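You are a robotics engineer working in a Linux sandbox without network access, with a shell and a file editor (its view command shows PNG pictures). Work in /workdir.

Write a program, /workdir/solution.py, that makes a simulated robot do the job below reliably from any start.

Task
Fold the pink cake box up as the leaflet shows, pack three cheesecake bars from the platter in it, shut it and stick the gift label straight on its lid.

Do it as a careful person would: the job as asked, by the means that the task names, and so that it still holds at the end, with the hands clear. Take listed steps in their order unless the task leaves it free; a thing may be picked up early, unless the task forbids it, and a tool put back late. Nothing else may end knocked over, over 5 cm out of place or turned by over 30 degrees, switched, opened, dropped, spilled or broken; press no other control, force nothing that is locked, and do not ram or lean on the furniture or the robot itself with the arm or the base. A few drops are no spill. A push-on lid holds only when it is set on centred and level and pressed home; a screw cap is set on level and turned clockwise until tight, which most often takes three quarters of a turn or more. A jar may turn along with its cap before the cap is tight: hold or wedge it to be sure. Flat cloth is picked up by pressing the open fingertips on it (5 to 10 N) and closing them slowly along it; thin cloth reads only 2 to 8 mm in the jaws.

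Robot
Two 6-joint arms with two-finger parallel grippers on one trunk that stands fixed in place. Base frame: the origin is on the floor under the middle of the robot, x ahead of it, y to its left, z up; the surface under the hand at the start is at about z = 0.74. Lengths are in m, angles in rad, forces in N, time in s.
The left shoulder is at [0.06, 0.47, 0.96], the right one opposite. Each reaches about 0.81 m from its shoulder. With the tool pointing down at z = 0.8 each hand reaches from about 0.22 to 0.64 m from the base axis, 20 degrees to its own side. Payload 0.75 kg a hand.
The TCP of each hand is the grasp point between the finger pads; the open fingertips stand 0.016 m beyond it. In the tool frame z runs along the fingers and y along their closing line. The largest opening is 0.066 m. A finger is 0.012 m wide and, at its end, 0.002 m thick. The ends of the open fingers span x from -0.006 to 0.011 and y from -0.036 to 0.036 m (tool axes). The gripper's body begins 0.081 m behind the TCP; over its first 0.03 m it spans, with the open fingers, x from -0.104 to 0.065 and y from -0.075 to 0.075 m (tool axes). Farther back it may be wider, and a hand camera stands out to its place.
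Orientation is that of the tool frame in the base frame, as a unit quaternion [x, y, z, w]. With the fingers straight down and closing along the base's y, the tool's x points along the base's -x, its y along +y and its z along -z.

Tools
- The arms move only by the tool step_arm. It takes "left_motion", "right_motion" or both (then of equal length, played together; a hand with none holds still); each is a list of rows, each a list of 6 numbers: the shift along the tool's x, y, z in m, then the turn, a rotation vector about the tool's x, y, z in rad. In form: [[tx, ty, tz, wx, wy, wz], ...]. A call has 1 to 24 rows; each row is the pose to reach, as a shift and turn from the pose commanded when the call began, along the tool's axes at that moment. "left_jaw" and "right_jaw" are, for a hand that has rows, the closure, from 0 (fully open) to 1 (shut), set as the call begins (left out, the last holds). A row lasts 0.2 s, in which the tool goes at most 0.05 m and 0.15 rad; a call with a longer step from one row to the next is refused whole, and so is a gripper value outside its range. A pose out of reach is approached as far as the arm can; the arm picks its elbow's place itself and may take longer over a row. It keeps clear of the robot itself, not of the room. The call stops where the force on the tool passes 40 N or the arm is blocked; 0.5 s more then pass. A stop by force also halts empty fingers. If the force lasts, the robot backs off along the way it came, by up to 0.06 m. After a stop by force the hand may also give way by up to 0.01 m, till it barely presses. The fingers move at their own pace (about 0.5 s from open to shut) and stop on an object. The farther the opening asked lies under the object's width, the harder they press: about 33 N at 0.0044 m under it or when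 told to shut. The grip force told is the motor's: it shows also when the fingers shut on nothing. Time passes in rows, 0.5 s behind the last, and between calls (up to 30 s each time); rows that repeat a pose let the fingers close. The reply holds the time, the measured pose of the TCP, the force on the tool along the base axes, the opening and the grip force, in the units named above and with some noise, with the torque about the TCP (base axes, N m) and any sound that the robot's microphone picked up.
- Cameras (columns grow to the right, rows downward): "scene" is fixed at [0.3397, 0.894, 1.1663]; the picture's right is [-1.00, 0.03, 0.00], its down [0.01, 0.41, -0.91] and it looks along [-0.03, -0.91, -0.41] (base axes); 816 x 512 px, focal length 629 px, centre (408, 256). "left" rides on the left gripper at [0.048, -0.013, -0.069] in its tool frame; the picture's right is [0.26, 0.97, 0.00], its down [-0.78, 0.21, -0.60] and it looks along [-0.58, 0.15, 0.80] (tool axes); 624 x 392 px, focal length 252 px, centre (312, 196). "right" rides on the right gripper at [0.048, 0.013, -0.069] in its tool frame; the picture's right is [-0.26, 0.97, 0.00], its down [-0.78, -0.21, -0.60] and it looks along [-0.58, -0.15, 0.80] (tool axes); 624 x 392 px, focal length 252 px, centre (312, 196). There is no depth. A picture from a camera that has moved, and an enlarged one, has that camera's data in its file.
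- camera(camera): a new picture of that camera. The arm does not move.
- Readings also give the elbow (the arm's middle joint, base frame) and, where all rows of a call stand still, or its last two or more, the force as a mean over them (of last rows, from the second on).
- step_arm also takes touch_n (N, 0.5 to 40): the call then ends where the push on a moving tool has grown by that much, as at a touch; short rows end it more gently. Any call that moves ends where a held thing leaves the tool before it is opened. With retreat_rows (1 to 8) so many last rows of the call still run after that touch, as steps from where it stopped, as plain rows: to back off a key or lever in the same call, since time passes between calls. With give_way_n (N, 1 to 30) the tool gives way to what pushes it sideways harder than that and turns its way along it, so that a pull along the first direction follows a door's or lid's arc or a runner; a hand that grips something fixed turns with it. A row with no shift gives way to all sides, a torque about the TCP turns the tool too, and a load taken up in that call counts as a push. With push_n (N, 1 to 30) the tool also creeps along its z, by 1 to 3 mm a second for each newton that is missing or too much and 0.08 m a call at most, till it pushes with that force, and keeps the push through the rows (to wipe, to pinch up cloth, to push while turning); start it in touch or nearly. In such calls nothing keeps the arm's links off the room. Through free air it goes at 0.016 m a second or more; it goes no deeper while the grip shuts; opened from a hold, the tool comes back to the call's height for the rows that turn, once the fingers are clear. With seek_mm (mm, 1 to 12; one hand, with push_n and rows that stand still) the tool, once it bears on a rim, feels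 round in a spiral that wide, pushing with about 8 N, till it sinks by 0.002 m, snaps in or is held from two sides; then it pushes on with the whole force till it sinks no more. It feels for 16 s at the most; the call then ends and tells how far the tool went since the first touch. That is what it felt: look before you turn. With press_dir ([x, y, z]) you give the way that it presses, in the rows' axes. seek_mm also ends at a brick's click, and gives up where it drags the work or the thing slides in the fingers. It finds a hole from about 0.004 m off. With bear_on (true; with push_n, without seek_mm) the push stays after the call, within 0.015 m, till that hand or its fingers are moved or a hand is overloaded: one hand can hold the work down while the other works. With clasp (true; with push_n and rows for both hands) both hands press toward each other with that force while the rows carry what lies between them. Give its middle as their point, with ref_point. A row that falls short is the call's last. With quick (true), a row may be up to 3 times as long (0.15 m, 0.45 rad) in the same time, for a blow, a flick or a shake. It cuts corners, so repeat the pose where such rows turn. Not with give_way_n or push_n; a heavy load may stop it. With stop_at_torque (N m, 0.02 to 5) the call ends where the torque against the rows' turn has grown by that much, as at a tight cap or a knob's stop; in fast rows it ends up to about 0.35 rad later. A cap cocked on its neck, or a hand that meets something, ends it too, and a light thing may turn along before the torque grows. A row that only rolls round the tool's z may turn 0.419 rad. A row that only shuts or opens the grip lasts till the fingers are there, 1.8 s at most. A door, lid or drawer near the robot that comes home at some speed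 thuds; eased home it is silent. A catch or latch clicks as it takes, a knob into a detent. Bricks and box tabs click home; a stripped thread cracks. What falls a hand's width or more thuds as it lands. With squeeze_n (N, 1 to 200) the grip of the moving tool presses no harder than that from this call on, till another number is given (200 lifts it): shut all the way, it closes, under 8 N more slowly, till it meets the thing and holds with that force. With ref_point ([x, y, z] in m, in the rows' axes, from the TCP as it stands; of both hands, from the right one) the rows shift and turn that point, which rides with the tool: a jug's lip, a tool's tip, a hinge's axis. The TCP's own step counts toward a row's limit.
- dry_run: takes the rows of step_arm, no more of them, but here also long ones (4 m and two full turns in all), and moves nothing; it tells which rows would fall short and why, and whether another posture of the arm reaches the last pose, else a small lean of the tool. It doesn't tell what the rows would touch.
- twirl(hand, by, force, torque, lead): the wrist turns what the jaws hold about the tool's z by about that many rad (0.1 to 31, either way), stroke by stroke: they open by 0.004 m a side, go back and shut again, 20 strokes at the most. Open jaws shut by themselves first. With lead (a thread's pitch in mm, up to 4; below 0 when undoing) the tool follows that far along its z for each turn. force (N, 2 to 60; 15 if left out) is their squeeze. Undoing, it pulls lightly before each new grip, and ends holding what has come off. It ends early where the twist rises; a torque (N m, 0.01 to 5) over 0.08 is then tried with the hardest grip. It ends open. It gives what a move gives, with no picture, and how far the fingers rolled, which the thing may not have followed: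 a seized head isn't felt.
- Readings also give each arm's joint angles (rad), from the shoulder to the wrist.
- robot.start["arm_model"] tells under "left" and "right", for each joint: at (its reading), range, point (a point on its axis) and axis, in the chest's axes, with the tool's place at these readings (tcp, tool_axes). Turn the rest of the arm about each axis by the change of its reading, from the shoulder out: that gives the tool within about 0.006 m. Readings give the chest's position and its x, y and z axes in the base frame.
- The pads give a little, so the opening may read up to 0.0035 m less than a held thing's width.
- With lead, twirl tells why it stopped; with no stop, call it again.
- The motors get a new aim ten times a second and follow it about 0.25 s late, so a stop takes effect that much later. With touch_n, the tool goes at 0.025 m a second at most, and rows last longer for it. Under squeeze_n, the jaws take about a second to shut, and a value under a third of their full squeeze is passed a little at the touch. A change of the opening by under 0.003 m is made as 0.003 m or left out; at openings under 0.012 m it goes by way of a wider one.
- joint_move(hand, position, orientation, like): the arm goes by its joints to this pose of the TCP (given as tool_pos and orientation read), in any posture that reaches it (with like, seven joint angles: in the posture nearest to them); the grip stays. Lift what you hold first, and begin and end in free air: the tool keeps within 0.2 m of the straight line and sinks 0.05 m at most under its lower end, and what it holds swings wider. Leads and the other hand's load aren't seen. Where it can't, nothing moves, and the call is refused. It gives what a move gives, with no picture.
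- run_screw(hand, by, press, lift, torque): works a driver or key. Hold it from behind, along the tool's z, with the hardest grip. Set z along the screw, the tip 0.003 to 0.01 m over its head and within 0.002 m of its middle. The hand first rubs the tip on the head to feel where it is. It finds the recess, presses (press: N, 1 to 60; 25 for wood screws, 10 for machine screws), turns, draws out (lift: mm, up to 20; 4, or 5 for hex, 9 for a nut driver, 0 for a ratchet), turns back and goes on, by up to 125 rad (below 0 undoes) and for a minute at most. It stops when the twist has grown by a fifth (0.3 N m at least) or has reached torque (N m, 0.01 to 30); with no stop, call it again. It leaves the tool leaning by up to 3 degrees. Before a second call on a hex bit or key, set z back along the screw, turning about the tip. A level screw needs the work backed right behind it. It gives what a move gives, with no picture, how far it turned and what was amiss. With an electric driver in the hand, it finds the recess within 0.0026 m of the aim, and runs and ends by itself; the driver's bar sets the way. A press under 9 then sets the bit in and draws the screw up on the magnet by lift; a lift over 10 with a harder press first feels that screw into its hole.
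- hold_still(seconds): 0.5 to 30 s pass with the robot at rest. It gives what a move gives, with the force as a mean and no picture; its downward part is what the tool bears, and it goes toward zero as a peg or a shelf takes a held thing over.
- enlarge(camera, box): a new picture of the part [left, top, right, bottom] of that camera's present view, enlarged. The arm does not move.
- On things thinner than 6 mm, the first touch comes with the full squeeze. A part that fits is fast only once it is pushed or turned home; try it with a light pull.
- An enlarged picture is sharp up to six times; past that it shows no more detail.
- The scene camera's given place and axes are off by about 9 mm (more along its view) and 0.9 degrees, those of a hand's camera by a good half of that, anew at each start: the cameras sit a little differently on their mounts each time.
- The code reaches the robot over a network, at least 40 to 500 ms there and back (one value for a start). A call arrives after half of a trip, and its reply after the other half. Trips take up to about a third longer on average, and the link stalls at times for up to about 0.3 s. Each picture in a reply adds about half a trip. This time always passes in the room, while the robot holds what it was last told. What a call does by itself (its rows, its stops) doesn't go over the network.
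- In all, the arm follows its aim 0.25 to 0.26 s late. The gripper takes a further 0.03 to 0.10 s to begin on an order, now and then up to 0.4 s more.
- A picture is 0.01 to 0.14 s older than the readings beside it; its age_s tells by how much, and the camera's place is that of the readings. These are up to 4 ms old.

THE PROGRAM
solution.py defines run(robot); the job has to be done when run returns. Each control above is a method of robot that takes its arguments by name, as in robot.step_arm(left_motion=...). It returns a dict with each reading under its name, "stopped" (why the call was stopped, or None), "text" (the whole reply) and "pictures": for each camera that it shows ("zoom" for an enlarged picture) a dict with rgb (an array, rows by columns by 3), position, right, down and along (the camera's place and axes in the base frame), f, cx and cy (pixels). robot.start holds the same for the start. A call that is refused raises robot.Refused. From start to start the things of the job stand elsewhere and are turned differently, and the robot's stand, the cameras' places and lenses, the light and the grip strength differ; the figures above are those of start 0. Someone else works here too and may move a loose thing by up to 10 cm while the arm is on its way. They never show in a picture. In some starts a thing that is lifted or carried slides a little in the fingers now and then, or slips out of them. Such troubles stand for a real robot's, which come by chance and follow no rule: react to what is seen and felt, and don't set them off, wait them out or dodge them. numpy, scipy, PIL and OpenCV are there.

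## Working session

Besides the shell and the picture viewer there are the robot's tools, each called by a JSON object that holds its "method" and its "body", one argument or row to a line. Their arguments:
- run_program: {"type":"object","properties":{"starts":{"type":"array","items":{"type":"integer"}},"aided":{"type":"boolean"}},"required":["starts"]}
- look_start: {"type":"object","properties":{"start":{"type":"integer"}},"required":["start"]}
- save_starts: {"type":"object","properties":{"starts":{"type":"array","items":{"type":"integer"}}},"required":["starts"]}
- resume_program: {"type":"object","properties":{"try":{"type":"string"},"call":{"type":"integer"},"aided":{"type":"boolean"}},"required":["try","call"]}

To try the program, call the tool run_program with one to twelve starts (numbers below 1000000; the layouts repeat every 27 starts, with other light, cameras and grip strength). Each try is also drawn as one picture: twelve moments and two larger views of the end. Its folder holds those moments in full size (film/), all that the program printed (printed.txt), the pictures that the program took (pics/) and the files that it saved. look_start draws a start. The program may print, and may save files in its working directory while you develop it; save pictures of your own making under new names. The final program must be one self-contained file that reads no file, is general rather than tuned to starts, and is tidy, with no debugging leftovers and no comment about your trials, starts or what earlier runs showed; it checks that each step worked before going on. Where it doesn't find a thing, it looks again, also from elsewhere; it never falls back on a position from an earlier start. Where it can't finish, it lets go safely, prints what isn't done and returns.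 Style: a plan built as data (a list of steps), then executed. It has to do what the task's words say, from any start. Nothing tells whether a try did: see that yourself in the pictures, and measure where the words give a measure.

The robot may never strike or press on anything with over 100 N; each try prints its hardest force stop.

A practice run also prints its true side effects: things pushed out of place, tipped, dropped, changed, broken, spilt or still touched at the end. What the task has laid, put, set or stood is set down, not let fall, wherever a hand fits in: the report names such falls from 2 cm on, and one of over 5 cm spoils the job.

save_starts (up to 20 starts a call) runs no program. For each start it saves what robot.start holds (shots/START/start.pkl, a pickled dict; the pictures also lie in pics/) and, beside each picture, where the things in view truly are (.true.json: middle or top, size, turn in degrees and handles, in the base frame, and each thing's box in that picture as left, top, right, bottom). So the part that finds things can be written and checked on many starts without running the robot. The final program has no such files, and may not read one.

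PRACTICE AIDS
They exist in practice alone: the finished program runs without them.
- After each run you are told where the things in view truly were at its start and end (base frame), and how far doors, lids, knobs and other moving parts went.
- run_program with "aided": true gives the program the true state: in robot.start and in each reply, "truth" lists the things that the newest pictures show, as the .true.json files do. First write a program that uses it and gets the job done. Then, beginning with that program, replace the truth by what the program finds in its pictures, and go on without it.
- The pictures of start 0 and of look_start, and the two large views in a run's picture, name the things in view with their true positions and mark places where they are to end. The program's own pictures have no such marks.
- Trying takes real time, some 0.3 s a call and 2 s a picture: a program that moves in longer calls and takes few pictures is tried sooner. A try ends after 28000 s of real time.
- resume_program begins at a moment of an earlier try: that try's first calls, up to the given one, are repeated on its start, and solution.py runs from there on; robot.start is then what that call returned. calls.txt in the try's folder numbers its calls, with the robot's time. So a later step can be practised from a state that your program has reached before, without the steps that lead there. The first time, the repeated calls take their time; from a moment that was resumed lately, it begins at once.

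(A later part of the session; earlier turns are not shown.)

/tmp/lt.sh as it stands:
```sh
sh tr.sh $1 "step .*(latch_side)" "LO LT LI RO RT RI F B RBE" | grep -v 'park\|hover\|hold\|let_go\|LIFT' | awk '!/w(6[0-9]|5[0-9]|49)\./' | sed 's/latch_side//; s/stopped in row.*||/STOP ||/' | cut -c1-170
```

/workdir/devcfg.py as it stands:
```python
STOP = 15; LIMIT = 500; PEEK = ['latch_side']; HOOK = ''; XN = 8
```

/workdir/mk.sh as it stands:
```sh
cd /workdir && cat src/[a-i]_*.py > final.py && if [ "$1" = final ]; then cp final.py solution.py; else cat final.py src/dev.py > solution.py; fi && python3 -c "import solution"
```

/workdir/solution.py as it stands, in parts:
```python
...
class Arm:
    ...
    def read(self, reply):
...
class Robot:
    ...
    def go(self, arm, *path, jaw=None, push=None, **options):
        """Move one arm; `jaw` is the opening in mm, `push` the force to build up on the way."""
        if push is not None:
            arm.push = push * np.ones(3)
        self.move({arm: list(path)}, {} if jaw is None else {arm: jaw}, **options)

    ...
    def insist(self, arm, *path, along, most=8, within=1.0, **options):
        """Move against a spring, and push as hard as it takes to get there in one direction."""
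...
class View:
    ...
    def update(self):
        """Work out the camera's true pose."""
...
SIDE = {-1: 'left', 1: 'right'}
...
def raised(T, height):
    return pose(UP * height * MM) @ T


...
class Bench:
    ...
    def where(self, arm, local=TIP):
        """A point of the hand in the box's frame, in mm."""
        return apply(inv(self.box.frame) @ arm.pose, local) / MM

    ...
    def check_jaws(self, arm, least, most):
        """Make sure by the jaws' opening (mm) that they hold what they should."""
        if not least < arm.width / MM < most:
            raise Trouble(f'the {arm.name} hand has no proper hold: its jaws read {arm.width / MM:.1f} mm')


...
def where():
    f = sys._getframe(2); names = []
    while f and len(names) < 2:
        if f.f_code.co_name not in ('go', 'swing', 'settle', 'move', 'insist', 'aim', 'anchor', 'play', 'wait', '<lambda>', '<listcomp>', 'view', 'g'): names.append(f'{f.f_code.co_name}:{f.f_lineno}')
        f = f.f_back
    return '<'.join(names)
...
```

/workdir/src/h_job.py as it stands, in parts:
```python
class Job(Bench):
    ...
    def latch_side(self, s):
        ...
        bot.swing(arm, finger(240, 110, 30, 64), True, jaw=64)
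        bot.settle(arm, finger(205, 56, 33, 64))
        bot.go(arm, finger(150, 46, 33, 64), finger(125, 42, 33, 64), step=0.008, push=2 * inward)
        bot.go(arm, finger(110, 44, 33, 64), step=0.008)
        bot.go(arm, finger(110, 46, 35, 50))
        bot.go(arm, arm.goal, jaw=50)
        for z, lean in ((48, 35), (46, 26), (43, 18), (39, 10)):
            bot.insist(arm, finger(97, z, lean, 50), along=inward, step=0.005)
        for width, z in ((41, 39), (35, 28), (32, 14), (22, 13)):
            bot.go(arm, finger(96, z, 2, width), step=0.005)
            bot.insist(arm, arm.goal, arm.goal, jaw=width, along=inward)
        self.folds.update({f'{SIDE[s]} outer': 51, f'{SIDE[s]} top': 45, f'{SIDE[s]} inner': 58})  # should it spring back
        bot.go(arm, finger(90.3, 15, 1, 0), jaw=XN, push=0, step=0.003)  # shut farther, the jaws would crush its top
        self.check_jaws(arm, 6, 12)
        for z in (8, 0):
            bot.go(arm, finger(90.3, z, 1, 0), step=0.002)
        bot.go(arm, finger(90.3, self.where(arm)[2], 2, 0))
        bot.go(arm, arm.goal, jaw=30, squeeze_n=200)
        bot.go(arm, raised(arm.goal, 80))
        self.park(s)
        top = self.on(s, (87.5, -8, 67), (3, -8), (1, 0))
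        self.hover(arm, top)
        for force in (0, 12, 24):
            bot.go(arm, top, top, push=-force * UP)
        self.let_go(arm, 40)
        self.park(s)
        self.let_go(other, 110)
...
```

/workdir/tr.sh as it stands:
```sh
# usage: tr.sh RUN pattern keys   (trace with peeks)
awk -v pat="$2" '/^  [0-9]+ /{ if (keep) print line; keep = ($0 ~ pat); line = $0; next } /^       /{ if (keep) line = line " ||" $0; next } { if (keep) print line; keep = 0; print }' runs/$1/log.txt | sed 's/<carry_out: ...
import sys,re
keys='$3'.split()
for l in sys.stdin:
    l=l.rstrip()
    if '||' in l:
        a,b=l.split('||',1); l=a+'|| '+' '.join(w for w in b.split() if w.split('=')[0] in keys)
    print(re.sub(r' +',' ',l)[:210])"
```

```bash
cd /workdir; ls runs | tail -2; sh /tmp/lt.sh $(ls runs | tail -1)
```

```text
091_start65
092_start35
resume /workdir/ck/782.80_0.2922_0.2974.pkl /workdir/ck/782.80_0.2924_0.2975.pkl
LOOK 459 3528/0.98 cpu 0.4 err [ 0.6 -0.4 0.3] LFE+4 || F=86 B=84 LO=44 LT=40 LI=22 RBE=83 RI=22
 519 :1369 L[-75.8 -22.5 38.4] F[-1 -1 1] w41.2 || F=86.2 B=82.7 LO=87.0 LT=68.5 LI=65.1 RBE=82.8 RI=22.2
 521 :1368 L[-78.2 -23.2 28. ] F[1 0 2] w41.2 || F=86.2 B=82.8 LO=87.8 LT=74.6 LI=70.0 RBE=82.8 RI=22.2
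 523 :1369 L[-79.1 -23.2 26.4] F[0 0 2] w35.2 || F=86.2 B=82.8 LO=88.1 LT=75.6 LI=73.2 RBE=82.8 RI=22.2
 525 :1368 L[-80.3 -22.7 13. ] F[1 1 2] w35.2 || F=86.2 B=82.8 LO=88.6 LT=81.7 LI=75.0 RBE=82.8 RI=22.2
 527 :1369 L[-81. -22.8 11.6] F[1 0 2] w32.4 || F=86.2 B=82.9 LO=88.7 LT=82.0 LI=77.2 RBE=82.8 RI=22.2
 529 :1368 L[-86.2 -22.9 9.7] F[ 4 2 -2] w32.4 || F=86.2 B=82.9 LO=88.9 LT=82.6 LI=82.0 RBE=82.8 RI=22.2
 531 :1369 L[-85. -23.4 10.5] F[ 4 1 -1] w21.9 || F=86.2 B=83.0 LO=89.0 LT=80.4 LI=88.0 RBE=82.8 RI=22.2
 533 :1371 L[-90.2 -23.4 10.5] F[ 5 2 -6] w9.2 || F=86.2 B=83.0 LO=89.9 LT=70.7 LI=109.3 RBE=82.7 RI=22.2
 535 :1374 L[-90. -23.5 9.2] F[ 0 -2 6] w9.4 || F=86.2 B=83.0 LO=89.8 LT=73.4 LI=106.8 RBE=82.7 RI=22.2
 537 :1374 L[-90.1 -23.2 3.1] F[-2 -2 11] w9.4 || F=86.2 B=83.0 LO=89.8 LT=73.9 LI=106.3 RBE=82.7 RI=22.2
 539 :1375 L[-90. -23.2 3.1] F[1 0 1] w9.2 || F=86.2 B=83.0 LO=89.8 LT=73.9 LI=106.3 RBE=82.7 RI=22.2
 541 :1376 L[-90.4 -21.8 3.1] F[ 2 2 -1] w30.4 || F=86.2 B=83.0 LO=89.7 LT=73.7 LI=105.4 RBE=82.7 RI=22.2
 543 :1377 L[-91.5 -22.3 79. ] F[ 0 1 -1] w30.4 || F=86.2 B=83.0 LO=89.7 LT=73.7 LI=105.4 RBE=82.7 RI=22.2
 566 :1382 L[-87.1 -8.2 69. ] F[-1 0 1] w0.0 || F=86.2 B=83.0 LO=89.7 LT=73.7 LI=105.4 RBE=82.7 RI=22.2
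 568 :1382 L[-87.1 -7.7 66.6] F[ 1 -1 11] w0.0 || F=86.2 B=83.0 LO=89.6 LT=80.4 LI=98.8 RBE=82.7 RI=22.2
 570 :1382 L[-87.3 -7.5 66. ] F[ 2 0 20] w0.0 || F=87.6 B=87.4 LO=89.5 LT=86.4 LI=92.9 RBE=82.7 RI=22.2
LOOK 588 3212/0.94 3212/0.94 cpu 2.1 err [ 1. -0.2 -0.7] || F=88 B=88 LO=90 LT=87 LI=92 RBE=83 RI=22
 632 :1369 L[-76.3 -25.3 40.9] F[-2 -1 0] w40.9 || F=88.0 B=88.0 LO=89.5 LT=86.9 LI=92.5 RBE=82.7 RI=22.1
 634 :1368 L[-79.4 -25.5 30.5] F[1 0 0] w40.9 || F=88.0 B=88.0 LO=89.5 LT=86.9 LI=92.5 RBE=82.7 RI=22.1
 636 :1369 L[-79.6 -25.6 30.1] F[0 0 1] w35.0 || F=88.0 B=88.0 LO=89.5 LT=86.8 LI=92.5 RBE=82.7 RI=22.1
 638 :1369 L[-80.2 -25.9 28.9] F[-2 0 2] w35.0 || F=88.0 B=88.0 LO=89.5 LT=86.8 LI=92.5 RBE=82.7 RI=22.1
 640 :1369 L[-79.7 -25.8 28.7] F[-1 1 1] w35.0 || F=88.0 B=88.0 LO=89.5 LT=86.8 LI=92.5 RBE=82.7 RI=22.1
 642 :1369 L[-79.8 -25.9 28.6] F[-1 -1 1] w35.0 || F=88.0 B=88.0 LO=89.5 LT=86.8 LI=92.5 RBE=82.7 RI=22.1
 644 :1368 L[-78.5 -25.6 17. ] F[1 0 0] w35.0 || F=88.0 B=88.0 LO=89.5 LT=86.8 LI=92.5 RBE=82.7 RI=22.1
 646 :1369 L[-78.8 -25.7 16.7] F[0 1 1] w32.0 || F=88.0 B=88.0 LO=89.5 LT=86.8 LI=92.5 RBE=82.7 RI=22.1
 648 :1369 L[-79.1 -25.7 16.2] F[0 0 1] w32.0 || F=88.0 B=88.0 LO=89.5 LT=86.8 LI=92.5 RBE=82.7 RI=22.1
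 650 :1368 L[-84.8 -26. 13.1] F[ 3 1 -1] w32.0 || F=88.0 B=88.0 LO=89.5 LT=86.8 LI=92.5 RBE=82.7 RI=22.1
 652 :1369 L[-85.2 -25.3 13.8] F[3 1 0] w22.1 || F=88.1 B=88.0 LO=89.5 LT=86.8 LI=92.5 RBE=82.7 RI=22.1
 654 :1371 L[-89.8 -25. 13.4] F[10 2 -1] w9.4 || F=88.1 B=88.1 LO=89.6 LT=87.1 LI=92.5 RBE=82.7 RI=22.1
 656 :1374 L[-89.5 -24.7 12. ] F[ 2 -1 7] w9.4 || F=88.1 B=88.1 LO=89.6 LT=87.1 LI=92.5 RBE=82.7 RI=22.1
 658 :1374 L[-89.7 -24.5 3.9] F[2 0 7] w9.7 || F=88.1 B=88.1 LO=89.6 LT=87.1 LI=92.5 RBE=82.7 RI=22.1
 660 :1375 L[-89.4 -24.7 3.2] F[ 8 2 -4] w9.2 || F=88.1 B=88.1 LO=89.6 LT=87.1 LI=92.5 RBE=82.7 RI=22.1
 662 :1376 L[-89.4 -24.7 3.2] F[1 0 0] w30.4 || F=88.1 B=88.1 LO=89.5 LT=86.1 LI=92.5 RBE=82.7 RI=22.1
 664 :1377 L[-95.2 -22.1 80.2] F[ 1 0 -1] w30.4 || F=88.1 B=88.1 LO=89.6 LT=86.1 LI=92.5 RBE=82.7 RI=22.1
 687 :1382 L[-87.2 -11.5 66.4] F[-2 -2 1] w0.0 || F=88.2 B=88.2 LO=89.6 LT=86.0 LI=92.5 RBE=82.6 RI=22.1
 689 :1382 L[-86.3 -11. 66. ] F[-1 -1 14] w0.0 || F=88.2 B=88.2 LO=90.3 LT=86.0 LI=92.5 RBE=82.6 RI=22.1
 691 :1382 L[-86.2 -10.9 65.8] F[ 0 0 25] w0.0 || F=88.2 B=88.2 LO=90.4 LT=86.6 LI=92.5 RBE=82.6 RI=22.1
LOOK 709 3216/0.96 3176/0.97 cpu 2.8 err [ 1.2 -0.1 -0.7] || F=88 B=88 LO=90 LT=86 LI=93 RBE=83 RI=22
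== call 710 t=1021 next 13:crease the right wall | F=88 B=88 LFE=90 LBE=90 LO=90 LT=86 LI=93 RFE=86 RBE=83 RI=22 | 0.337 -0.001 -89 tilt 0
LOOK 750 2983/0.96 2952/0.91 cpu 5.1 err [ 1.7 -1.1 -0.6] || F=88 B=88 LO=90 LT=86 LI=93 RBE=84 RO=44 RT=41 RI=22
== call 751 t=1098 next 14:latch the right wall | F=88 B=88 LFE=90 LBE=90 LO=90 LT=86 LI=93 RFE=87 RBE=84 RO=44 RT=41 RI=22 | 0.335 0.000 -90 tilt 0
PRINT END 14 t=1098 real 578 | F=88 B=88 LFE=90 LBE=90 LO=90 LT=86 LI=93 RFE=87 RBE=84 RO=44 RT=41 RI=22 | 0.335 0.000 -90 tilt 0
```

```bash
cd /workdir && python3 - <<'EOF'
s=open('src/h_job.py').read()
a=s.index("        for width, z in ((41, 39), (35, 28), (32, 14), (22, 13)):")
b=s.index("        bot.go(arm, arm.goal, jaw=30, squeeze_n=200)\n        bot.go(arm, raised(arm.goal, 80))")
s=s[:a]+'''        for width, z in ((41, 39), (35, 28), (31, 18), (22, 19)):
            bot.go(arm, finger(96, z, 2, width), step=0.005)
            bot.insist(arm, arm.goal, arm.goal, jaw=width, along=inward)
        self.folds.update({f'{SIDE[s]} outer': 51, f'{SIDE[s]} top': 45, f'{SIDE[s]} inner': 58})  # should it spring back
        bot.go(arm, finger(90.3, 21, 1, 0), jaw=8, push=0, step=0.003)  # a firm grip would crush the top before the tabs are in
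        self.check_jaws(arm, 6, 13)
        bot.go(arm, finger(90.3, 9, 1, 0), step=0.002)
        bot.go(arm, finger(90.3, -12, 1, 0), jaw=0, squeeze_n=22, step=0.002)
        bot.go(arm, finger(90.3, self.where(arm)[2] - 4, 2, 0))
'''+s[b:]
open('src/h_job.py','w').write(s)
EOF
sh mk.sh; rm -f log.txt; L=$(grep -n 'a firm grip would crush' solution.py | cut -d: -f1); echo "STOP = 15; LIMIT = 500; PEEK = ['latch_side:%d' % ($L + i) for i in (0, 2, 3, 5)]; HOOK = ''" > devcfg.py; cat devcfg.py; python3 chk.py all 12 14; python3 chk.py corners 12 14
```

```text
STOP = 15; LIMIT = 500; PEEK = ['latch_side:%d' % (1371 + i) for i in (0, 2, 3, 5)]; HOOK = ''
12 latch the left wall 104 s 55 calls
     HANDS left latch_side: bot.go(arm, finger(96, z, 2, width), step=0.005) ['cam']
     HANDS left latch_side: bot.insist(arm, arm.goal, arm.goal, jaw=width, along=inward) ['cam']
     HANDS left latch_side: bot.go(arm, finger(90.3, 21, 1, 0), jaw=8, push=0, step=0.00 ['cam']
     HANDS left latch_side: bot.go(arm, finger(90.3, 9, 1, 0), step=0.002) ['cam']
     HANDS left latch_side: bot.go(arm, finger(90.3, -12, 1, 0), jaw=0, squeeze_n=22, st ['cam']
     HANDS left latch_side: bot.go(arm, raised(arm.goal, 80)) ['cam']
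     BOX0 left park: self.bot.swing(arm, goal, jaw=66) ['cam', 'fing']
     BOX1 left park: self.bot.swing(arm, goal, jaw=66) ['cam']
14 latch the right wall 104 s 55 calls
     HANDS right latch_side: bot.go(arm, finger(96, z, 2, width), step=0.005) ['cam']
     HANDS right latch_side: bot.insist(arm, arm.goal, arm.goal, jaw=width, along=inward) ['cam']
     HANDS right latch_side: bot.go(arm, finger(90.3, 21, 1, 0), jaw=8, push=0, step=0.00 ['cam']
     HANDS right latch_side: bot.go(arm, finger(90.3, 9, 1, 0), step=0.002) ['cam']
     HANDS right latch_side: bot.go(arm, finger(90.3, -12, 1, 0), jaw=0, squeeze_n=22, st ['cam']
     HANDS right latch_side: bot.go(arm, raised(arm.goal, 80)) ['cam']
     BOX0 right park: self.bot.swing(arm, goal, jaw=66) ['cam', 'fing']
     BOX1 right park: self.bot.swing(arm, goal, jaw=66) ['cam']
12
      latch the left wall
14
      latch the right wall
```

{"method": "resume_program", "body": {
  "try": "089_start35",
  "call": 456,
  "aided": true
}}

```text
start 35: the program ran to its end; ended at 1091 s after 208 calls; force stops 0; side effects: none; picture: runs/093_start35/film.png
truly, at the start (base frame, m): pink cake box middle [0.379, -0.01, 0.741], turned -59.0 degrees; cheesecake bar middle [0.658, 0.396, 0.758], turned 117.0 degrees; pink cake box inside top [0.382, -0.008, 0.743], turned -59.0 degrees; cheesecake bar middle [0.516, 0.331, 0.758], turned 116.0 degrees; cheesecake bar middle [0.587, 0.364, 0.758], turned 112.0 degrees; gift label middle [0.535, -0.344, 0.815], turned -87.0 degrees; pink cake box front wall middle [0.304, -0.056, 0.741], turned to 0.0 degrees (shut 90.0, open 0.0); pink cake box right front ear middle [0.365, -0.153, 0.741], turned to -0.0 degrees (shut 90.0, open 0.0);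 pink cake box right outer wall middle [0.444, -0.117, 0.741], turned to -0.0 degrees (shut 90.0, open 0.0); pink cake box right wall top middle [0.462, -0.147, 0.741], turned to 0.0 degrees (shut 90.0, open 0.0); pink cake box back wall middle [0.454, 0.036, 0.741], turned to -0.0 degrees (shut 90.0, open 0.0); pink cake box left front ear middle [0.245, 0.043, 0.741], turned to -0.0 degrees (shut 90.0, open 0.0); pink cake box right back ear middle [0.513, -0.063, 0.741], turned to 0.0 degrees (shut 90.0, open 0.0); pink cake box left outer wall middle [0.314, 0.097, 0.741], turned to -0.0 degrees (shut 90.0, open 0.0); pink cake box right inner wall middle [0.48, -0.176, 0.741], turned to 0.0 degrees (shut 90.0, open 0.0); pink cake box left back ear middle [0.393, 0.133, 0.741], turned to 0.0 degrees (shut 90.0, open 0.0)
truly, at the end (base frame, m): pink cake box middle [0.336, 0.001, 0.741], turned -91.0 degrees; cheesecake bar middle [0.658, 0.396, 0.758], turned 117.0 degrees; pink cake box inside top [0.34, 0.001, 0.743], turned -91.0 degrees; cheesecake bar middle [0.516, 0.331, 0.758], turned 116.0 degrees; cheesecake bar middle [0.587, 0.364, 0.758], turned 112.0 degrees; gift label middle [0.535, -0.344, 0.815], turned -87.0 degrees; pink cake box right lid wing middle [0.393, -0.105, 0.86], turned to -0.1 degrees (shut 90.0, open 0.0); pink cake box left lid wing middle [0.395, 0.105, 0.86], turned to 0.0 degrees (shut 90.0, open 0.0); pink cake box right wall top middle [0.335, -0.089, 0.805], turned to 87.5 degrees (shut 90.0, open 0.0); pink cake box left wall top middle [0.337, 0.091, 0.805], turned to 85.7 degrees (shut 90.0, open 0.0); pink cake box right outer wall middle [0.335, -0.093, 0.773], turned to 89.6 degrees (shut 90.0, open 0.0); pink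 cake box right front ear middle [0.304, -0.089, 0.772], turned to 89.5 degrees (shut 90.0, open 0.0); pink cake box left front ear middle [0.305, 0.091, 0.772], turned to 89.5 degrees (shut 90.0, open 0.0); pink cake box right inner wall middle [0.335, -0.086, 0.774], turned to 91.8 degrees (shut 90.0, open 0.0); pink cake box left outer wall middle [0.337, 0.094, 0.773], turned to 89.6 degrees (shut 90.0, open 0.0); pink cake box left inner wall middle [0.337, 0.087, 0.774], turned to 93.6 degrees (shut 90.0, open 0.0)
truly, parts that move: pink cake box front wall turns from 90 (shut) to 0 (open) degrees: 0 at the start, 0 to 89.4 on the way, 89.4 at the end; pink cake box right front ear turns from 90 (shut) to 0 (open) degrees: -0 at the start, -0 to 89.8 on the way, 89.5 at the end; pink cake box right outer wall turns from 90 (shut) to 0 (open) degrees: -0 at the start, -0 to 90.3 on the way, 89.6 at the end; pink cake box right wall top turns from 90 (shut) to 0 (open) degrees: 0 at the start, -3.7 to 87.6 on the way, 87.5 at the end; pink cake box back wall turns from 90 (shut) to 0 (open) degrees: -0 at the start, -0 to 89.4 on the way, 89.4 at the end; pink cake box left front ear turns from 90 (shut) to 0 (open) degrees: -0 at the start, -0 to 90 on the way, 89.5 at the end; pink cake box right back ear turns from 90 (shut) to 0 (open) degrees: 0 at the start, 0 to 89.8 on the way, 89.5 at the end; pink cake box left outer wall turns from 90 (shut) to 0 (open) degrees: -0 at the start, -0 to 90.4 on the way, 89.6 at the end
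END step 15 t=1091 real 486 | F=89 B=89 LFE=90 LBE=90 LO=90 LT=86 LI=94 RFE=90 RBE=90 RO=90 RT=88 RI=92 | 0.336 0.001 -91 tilt 0
```

```bash
cd /workdir; sh /tmp/lt.sh $(ls runs | tail -1)
```

```text
resume /workdir/ck/782.80_0.2922_0.2974.pkl /workdir/ck/782.80_0.2924_0.2975.pkl
LOOK 459 3526/0.98 cpu 0.5 err [ 0.6 -0.4 0.3] LFE+4 || F=86 B=84 LO=44 LT=40 LI=22 RBE=83 RI=22
 493 :1369 L[-74.5 -20.7 39.8] F[-2 -1 3] w39.8
 494 :1369 L[-74.6 -20.7 39.5] F[-1 0 2] w39.6
 495 :1368 L[-77.9 -21.7 29.1] F[1 0 3] w39.1
 496 :1369 L[-79.3 -22.1 27.3] F[0 0 2] w35.4
 497 :1368 L[-80.5 -21.2 19. ] F[ 1 -1 1] w35.4
 498 :1369 L[-81. -21.1 17.4] F[1 0 2] w31.5
 499 :1368 L[-85.3 -21.8 17. ] F[ 3 2 -2] w31.5
 500 :1369 L[-85.6 -21.9 17.2] F[ 3 1 -3] w21.9
 501 :1371 L[-90. -22. 17.5] F[5 2 0] w9.2 || F=86.2 B=83.0 LO=89.9 LT=70.3 LI=109.7 RBE=82.8 RI=22.2
 503 :1373 L[-90.2 -21.2 10.8] F[ 0 -1 7] w9.4 || F=86.2 B=83.0 LO=89.8 LT=73.6 LI=106.5 RBE=82.8 RI=22.2
 505 :1374 L[-90. -19.2 2.8] F[-10 -6 25] w8.5 || F=86.2 B=83.0 LO=89.7 LT=77.3 LI=103.0 RBE=82.8 RI=22.2
 507 :1375 L[-89.8 -19.4 2.8] F[ 0 -1 7] w8.5
 508 :1376 L[-89.2 -19.4 3. ] F[ 0 1 -1] w29.7 || F=86.2 B=83.0 LO=89.7 LT=76.8 LI=102.4 RBE=82.8 RI=22.2
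 510 :1377 L[-91.3 -20.3 76.8] F[ 0 1 -1] w29.7
 525 :1382 L[-86. -8.3 71.2] F[2 0 1] w0.0
 526 :1382 L[-87.4 -9.3 66.6] F[ 2 -2 14] w0.0 heard: click, click
 527 :1382 L[-87.5 -9.2 66.1] F[ 2 2 20] w0.0
LOOK 538 3169/0.95 3167/0.95 cpu 1.7 err [ 1.7 -0.5 -0.8] || F=88 B=88 LO=90 LT=86 LI=93 RBE=83 RI=22
== call 539 t=897 next 13:crease the right wall | F=88 B=88 LFE=90 LBE=90 LO=90 LT=86 LI=93 RFE=87 RBE=83 RI=22 | 0.338 0.000 -89 tilt 0
LOOK 578 3038/0.89 2978/0.89 cpu 4.9 err [ 1.2 -0. 0.2] || F=88 B=88 LO=90 LT=86 LI=93 RBE=84 RO=45 RT=43 RI=21
== call 579 t=972 next 14:latch the right wall | F=88 B=88 LFE=90 LBE=90 LO=90 LT=86 LI=93 RFE=87 RBE=84 RO=45 RT=43 RI=21 | 0.336 0.000 -91 tilt 0
 615 :1369 R[ 74.8 -20.7 42.5] F[2 0 2] w39.8
 616 :1368 R[ 76.4 -21.8 31.4] F[0 1 2] w39.3
 617 :1369 R[ 77.6 -22.2 30. ] F[1 0 2] w33.6
 618 :1368 R[ 78.6 -21.4 22. ] F[0 0 3] w33.1
 619 :1369 R[ 83. -21.7 18.5] F[ 1 -1 1] w30.6
 620 :1369 R[ 82.2 -21.3 18.3] F[ 2 -2 1] w30.6
 621 :1369 R[ 80. -21.2 18.4] F[ 0 -1 1] w30.6
 622 :1368 R[ 80.4 -21.9 21. ] F[-3 2 -2] w30.8
 623 :1369 R[ 83.7 -21.5 20.9] F[0 1 1] w22.3
 624 :1369 R[ 83.8 -21.5 20.9] F[-1 0 0] w22.3
 625 :1369 R[ 83.9 -21.5 20.9] F[-1 1 0] w22.3
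 626 :1369 R[ 83.9 -21.6 20.9] F[-2 1 -1] w22.3
 627 :1371 R[ 90. -21.6 22.3] F[-4 0 -1] w8.7 || F=87.8 B=88.1 LO=89.5 LT=86.0 LI=93.4 RBE=89.5 RO=89.9 RT=73.0 RI=107.2
 629 :1373 R[ 89.6 -20.7 18.6] F[ 4 -3 15] w9.0 heard: click, click || F=88.9 B=88.1 LO=89.6 LT=85.7 LI=93.6 RBE=89.5 RO=90.2 RT=80.0 RI=100.4
 631 :1374 R[ 89.7 -18.1 3. ] F[ 8 -5 23] w8.7 || F=89.0 B=88.1 LO=89.6 LT=85.7 LI=93.6 RBE=89.5 RO=90.0 RT=80.3 RI=100.1
 633 :1375 R[ 89.6 -18.3 3.1] F[-3 1 3] w8.5
 634 :1376 R[ 92. -18.3 2.7] F[0 1 2] w29.4 || F=89.1 B=88.1 LO=89.6 LT=85.7 LI=93.6 RBE=89.5 RO=89.6 RT=79.9 RI=99.4
 636 :1377 R[ 92.1 -19.2 76.3] F[ 0 1 -1] w29.7
 650 :1382 R[88.4 -8.1 67.5] F[1 0 1] w0.0
 651 :1382 R[87.6 -8.3 66.9] F[-1 2 13] w0.0
 652 :1382 R[88. -7.9 65.8] F[-3 1 23] w0.0
LOOK 663 2493/0.90 2520/0.90 cpu 3.3 err [ 1.9 -1.2 0.2] LT+4 RBE-6 RT-38 RI-31 || F=89 B=89 LO=90 LT=86 LI=94 RBE=90 RO=90 RT=88 RI=92
== call 664 t=1091 next 15:pack the first bar | F=89 B=89 LFE=90 LBE=90 LO=90 LT=86 LI=94 RFE=90 RBE=90 RO=90 RT=88 RI=92 | 0.336 0.001 -91 tilt 0
PRINT END 15 t=1091 real 486 | F=89 B=89 LFE=90 LBE=90 LO=90 LT=86 LI=94 RFE=90 RBE=90 RO=90 RT=88 RI=92 | 0.336 0.001 -91 tilt 0
```

```bash
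cd /workdir && ls && cat devcfg.py && cat mk.sh && wc -l src/*.py && grep -n "TRIES" src/*.py
```

```text
chk.py
ck
dev
devcfg.py
final.py
lay.py
mk.sh
mont.py
pics
runs
shots
solution.py
src
start0
tr.sh
STOP = 15; LIMIT = 500; PEEK = ['latch_side:%d' % (1371 + i) for i in (0, 2, 3, 5)]; HOOK = ''
cd /workdir && cat src/[a-i]_*.py > final.py && if [ "$1" = final ]; then cp final.py solution.py; else cat final.py src/dev.py > solution.py; fi && python3 -c "import solution"
   133 src/a_kin.py
   206 src/b_arm.py
   130 src/c_model.py
   224 src/d_sight.py
   120 src/dev.py
   104 src/e_things.py
   423 src/exp.py
   100 src/f_room.py
   241 src/g_bench.py
   462 src/h_job.py
    86 src/i_plan.py
  2229 total
src/i_plan.py:50:TRIES = 2
src/i_plan.py:59:    for _ in range(TRIES):
src/i_plan.py:74:        raise Trouble(f'it did not work in {TRIES} tries')
```

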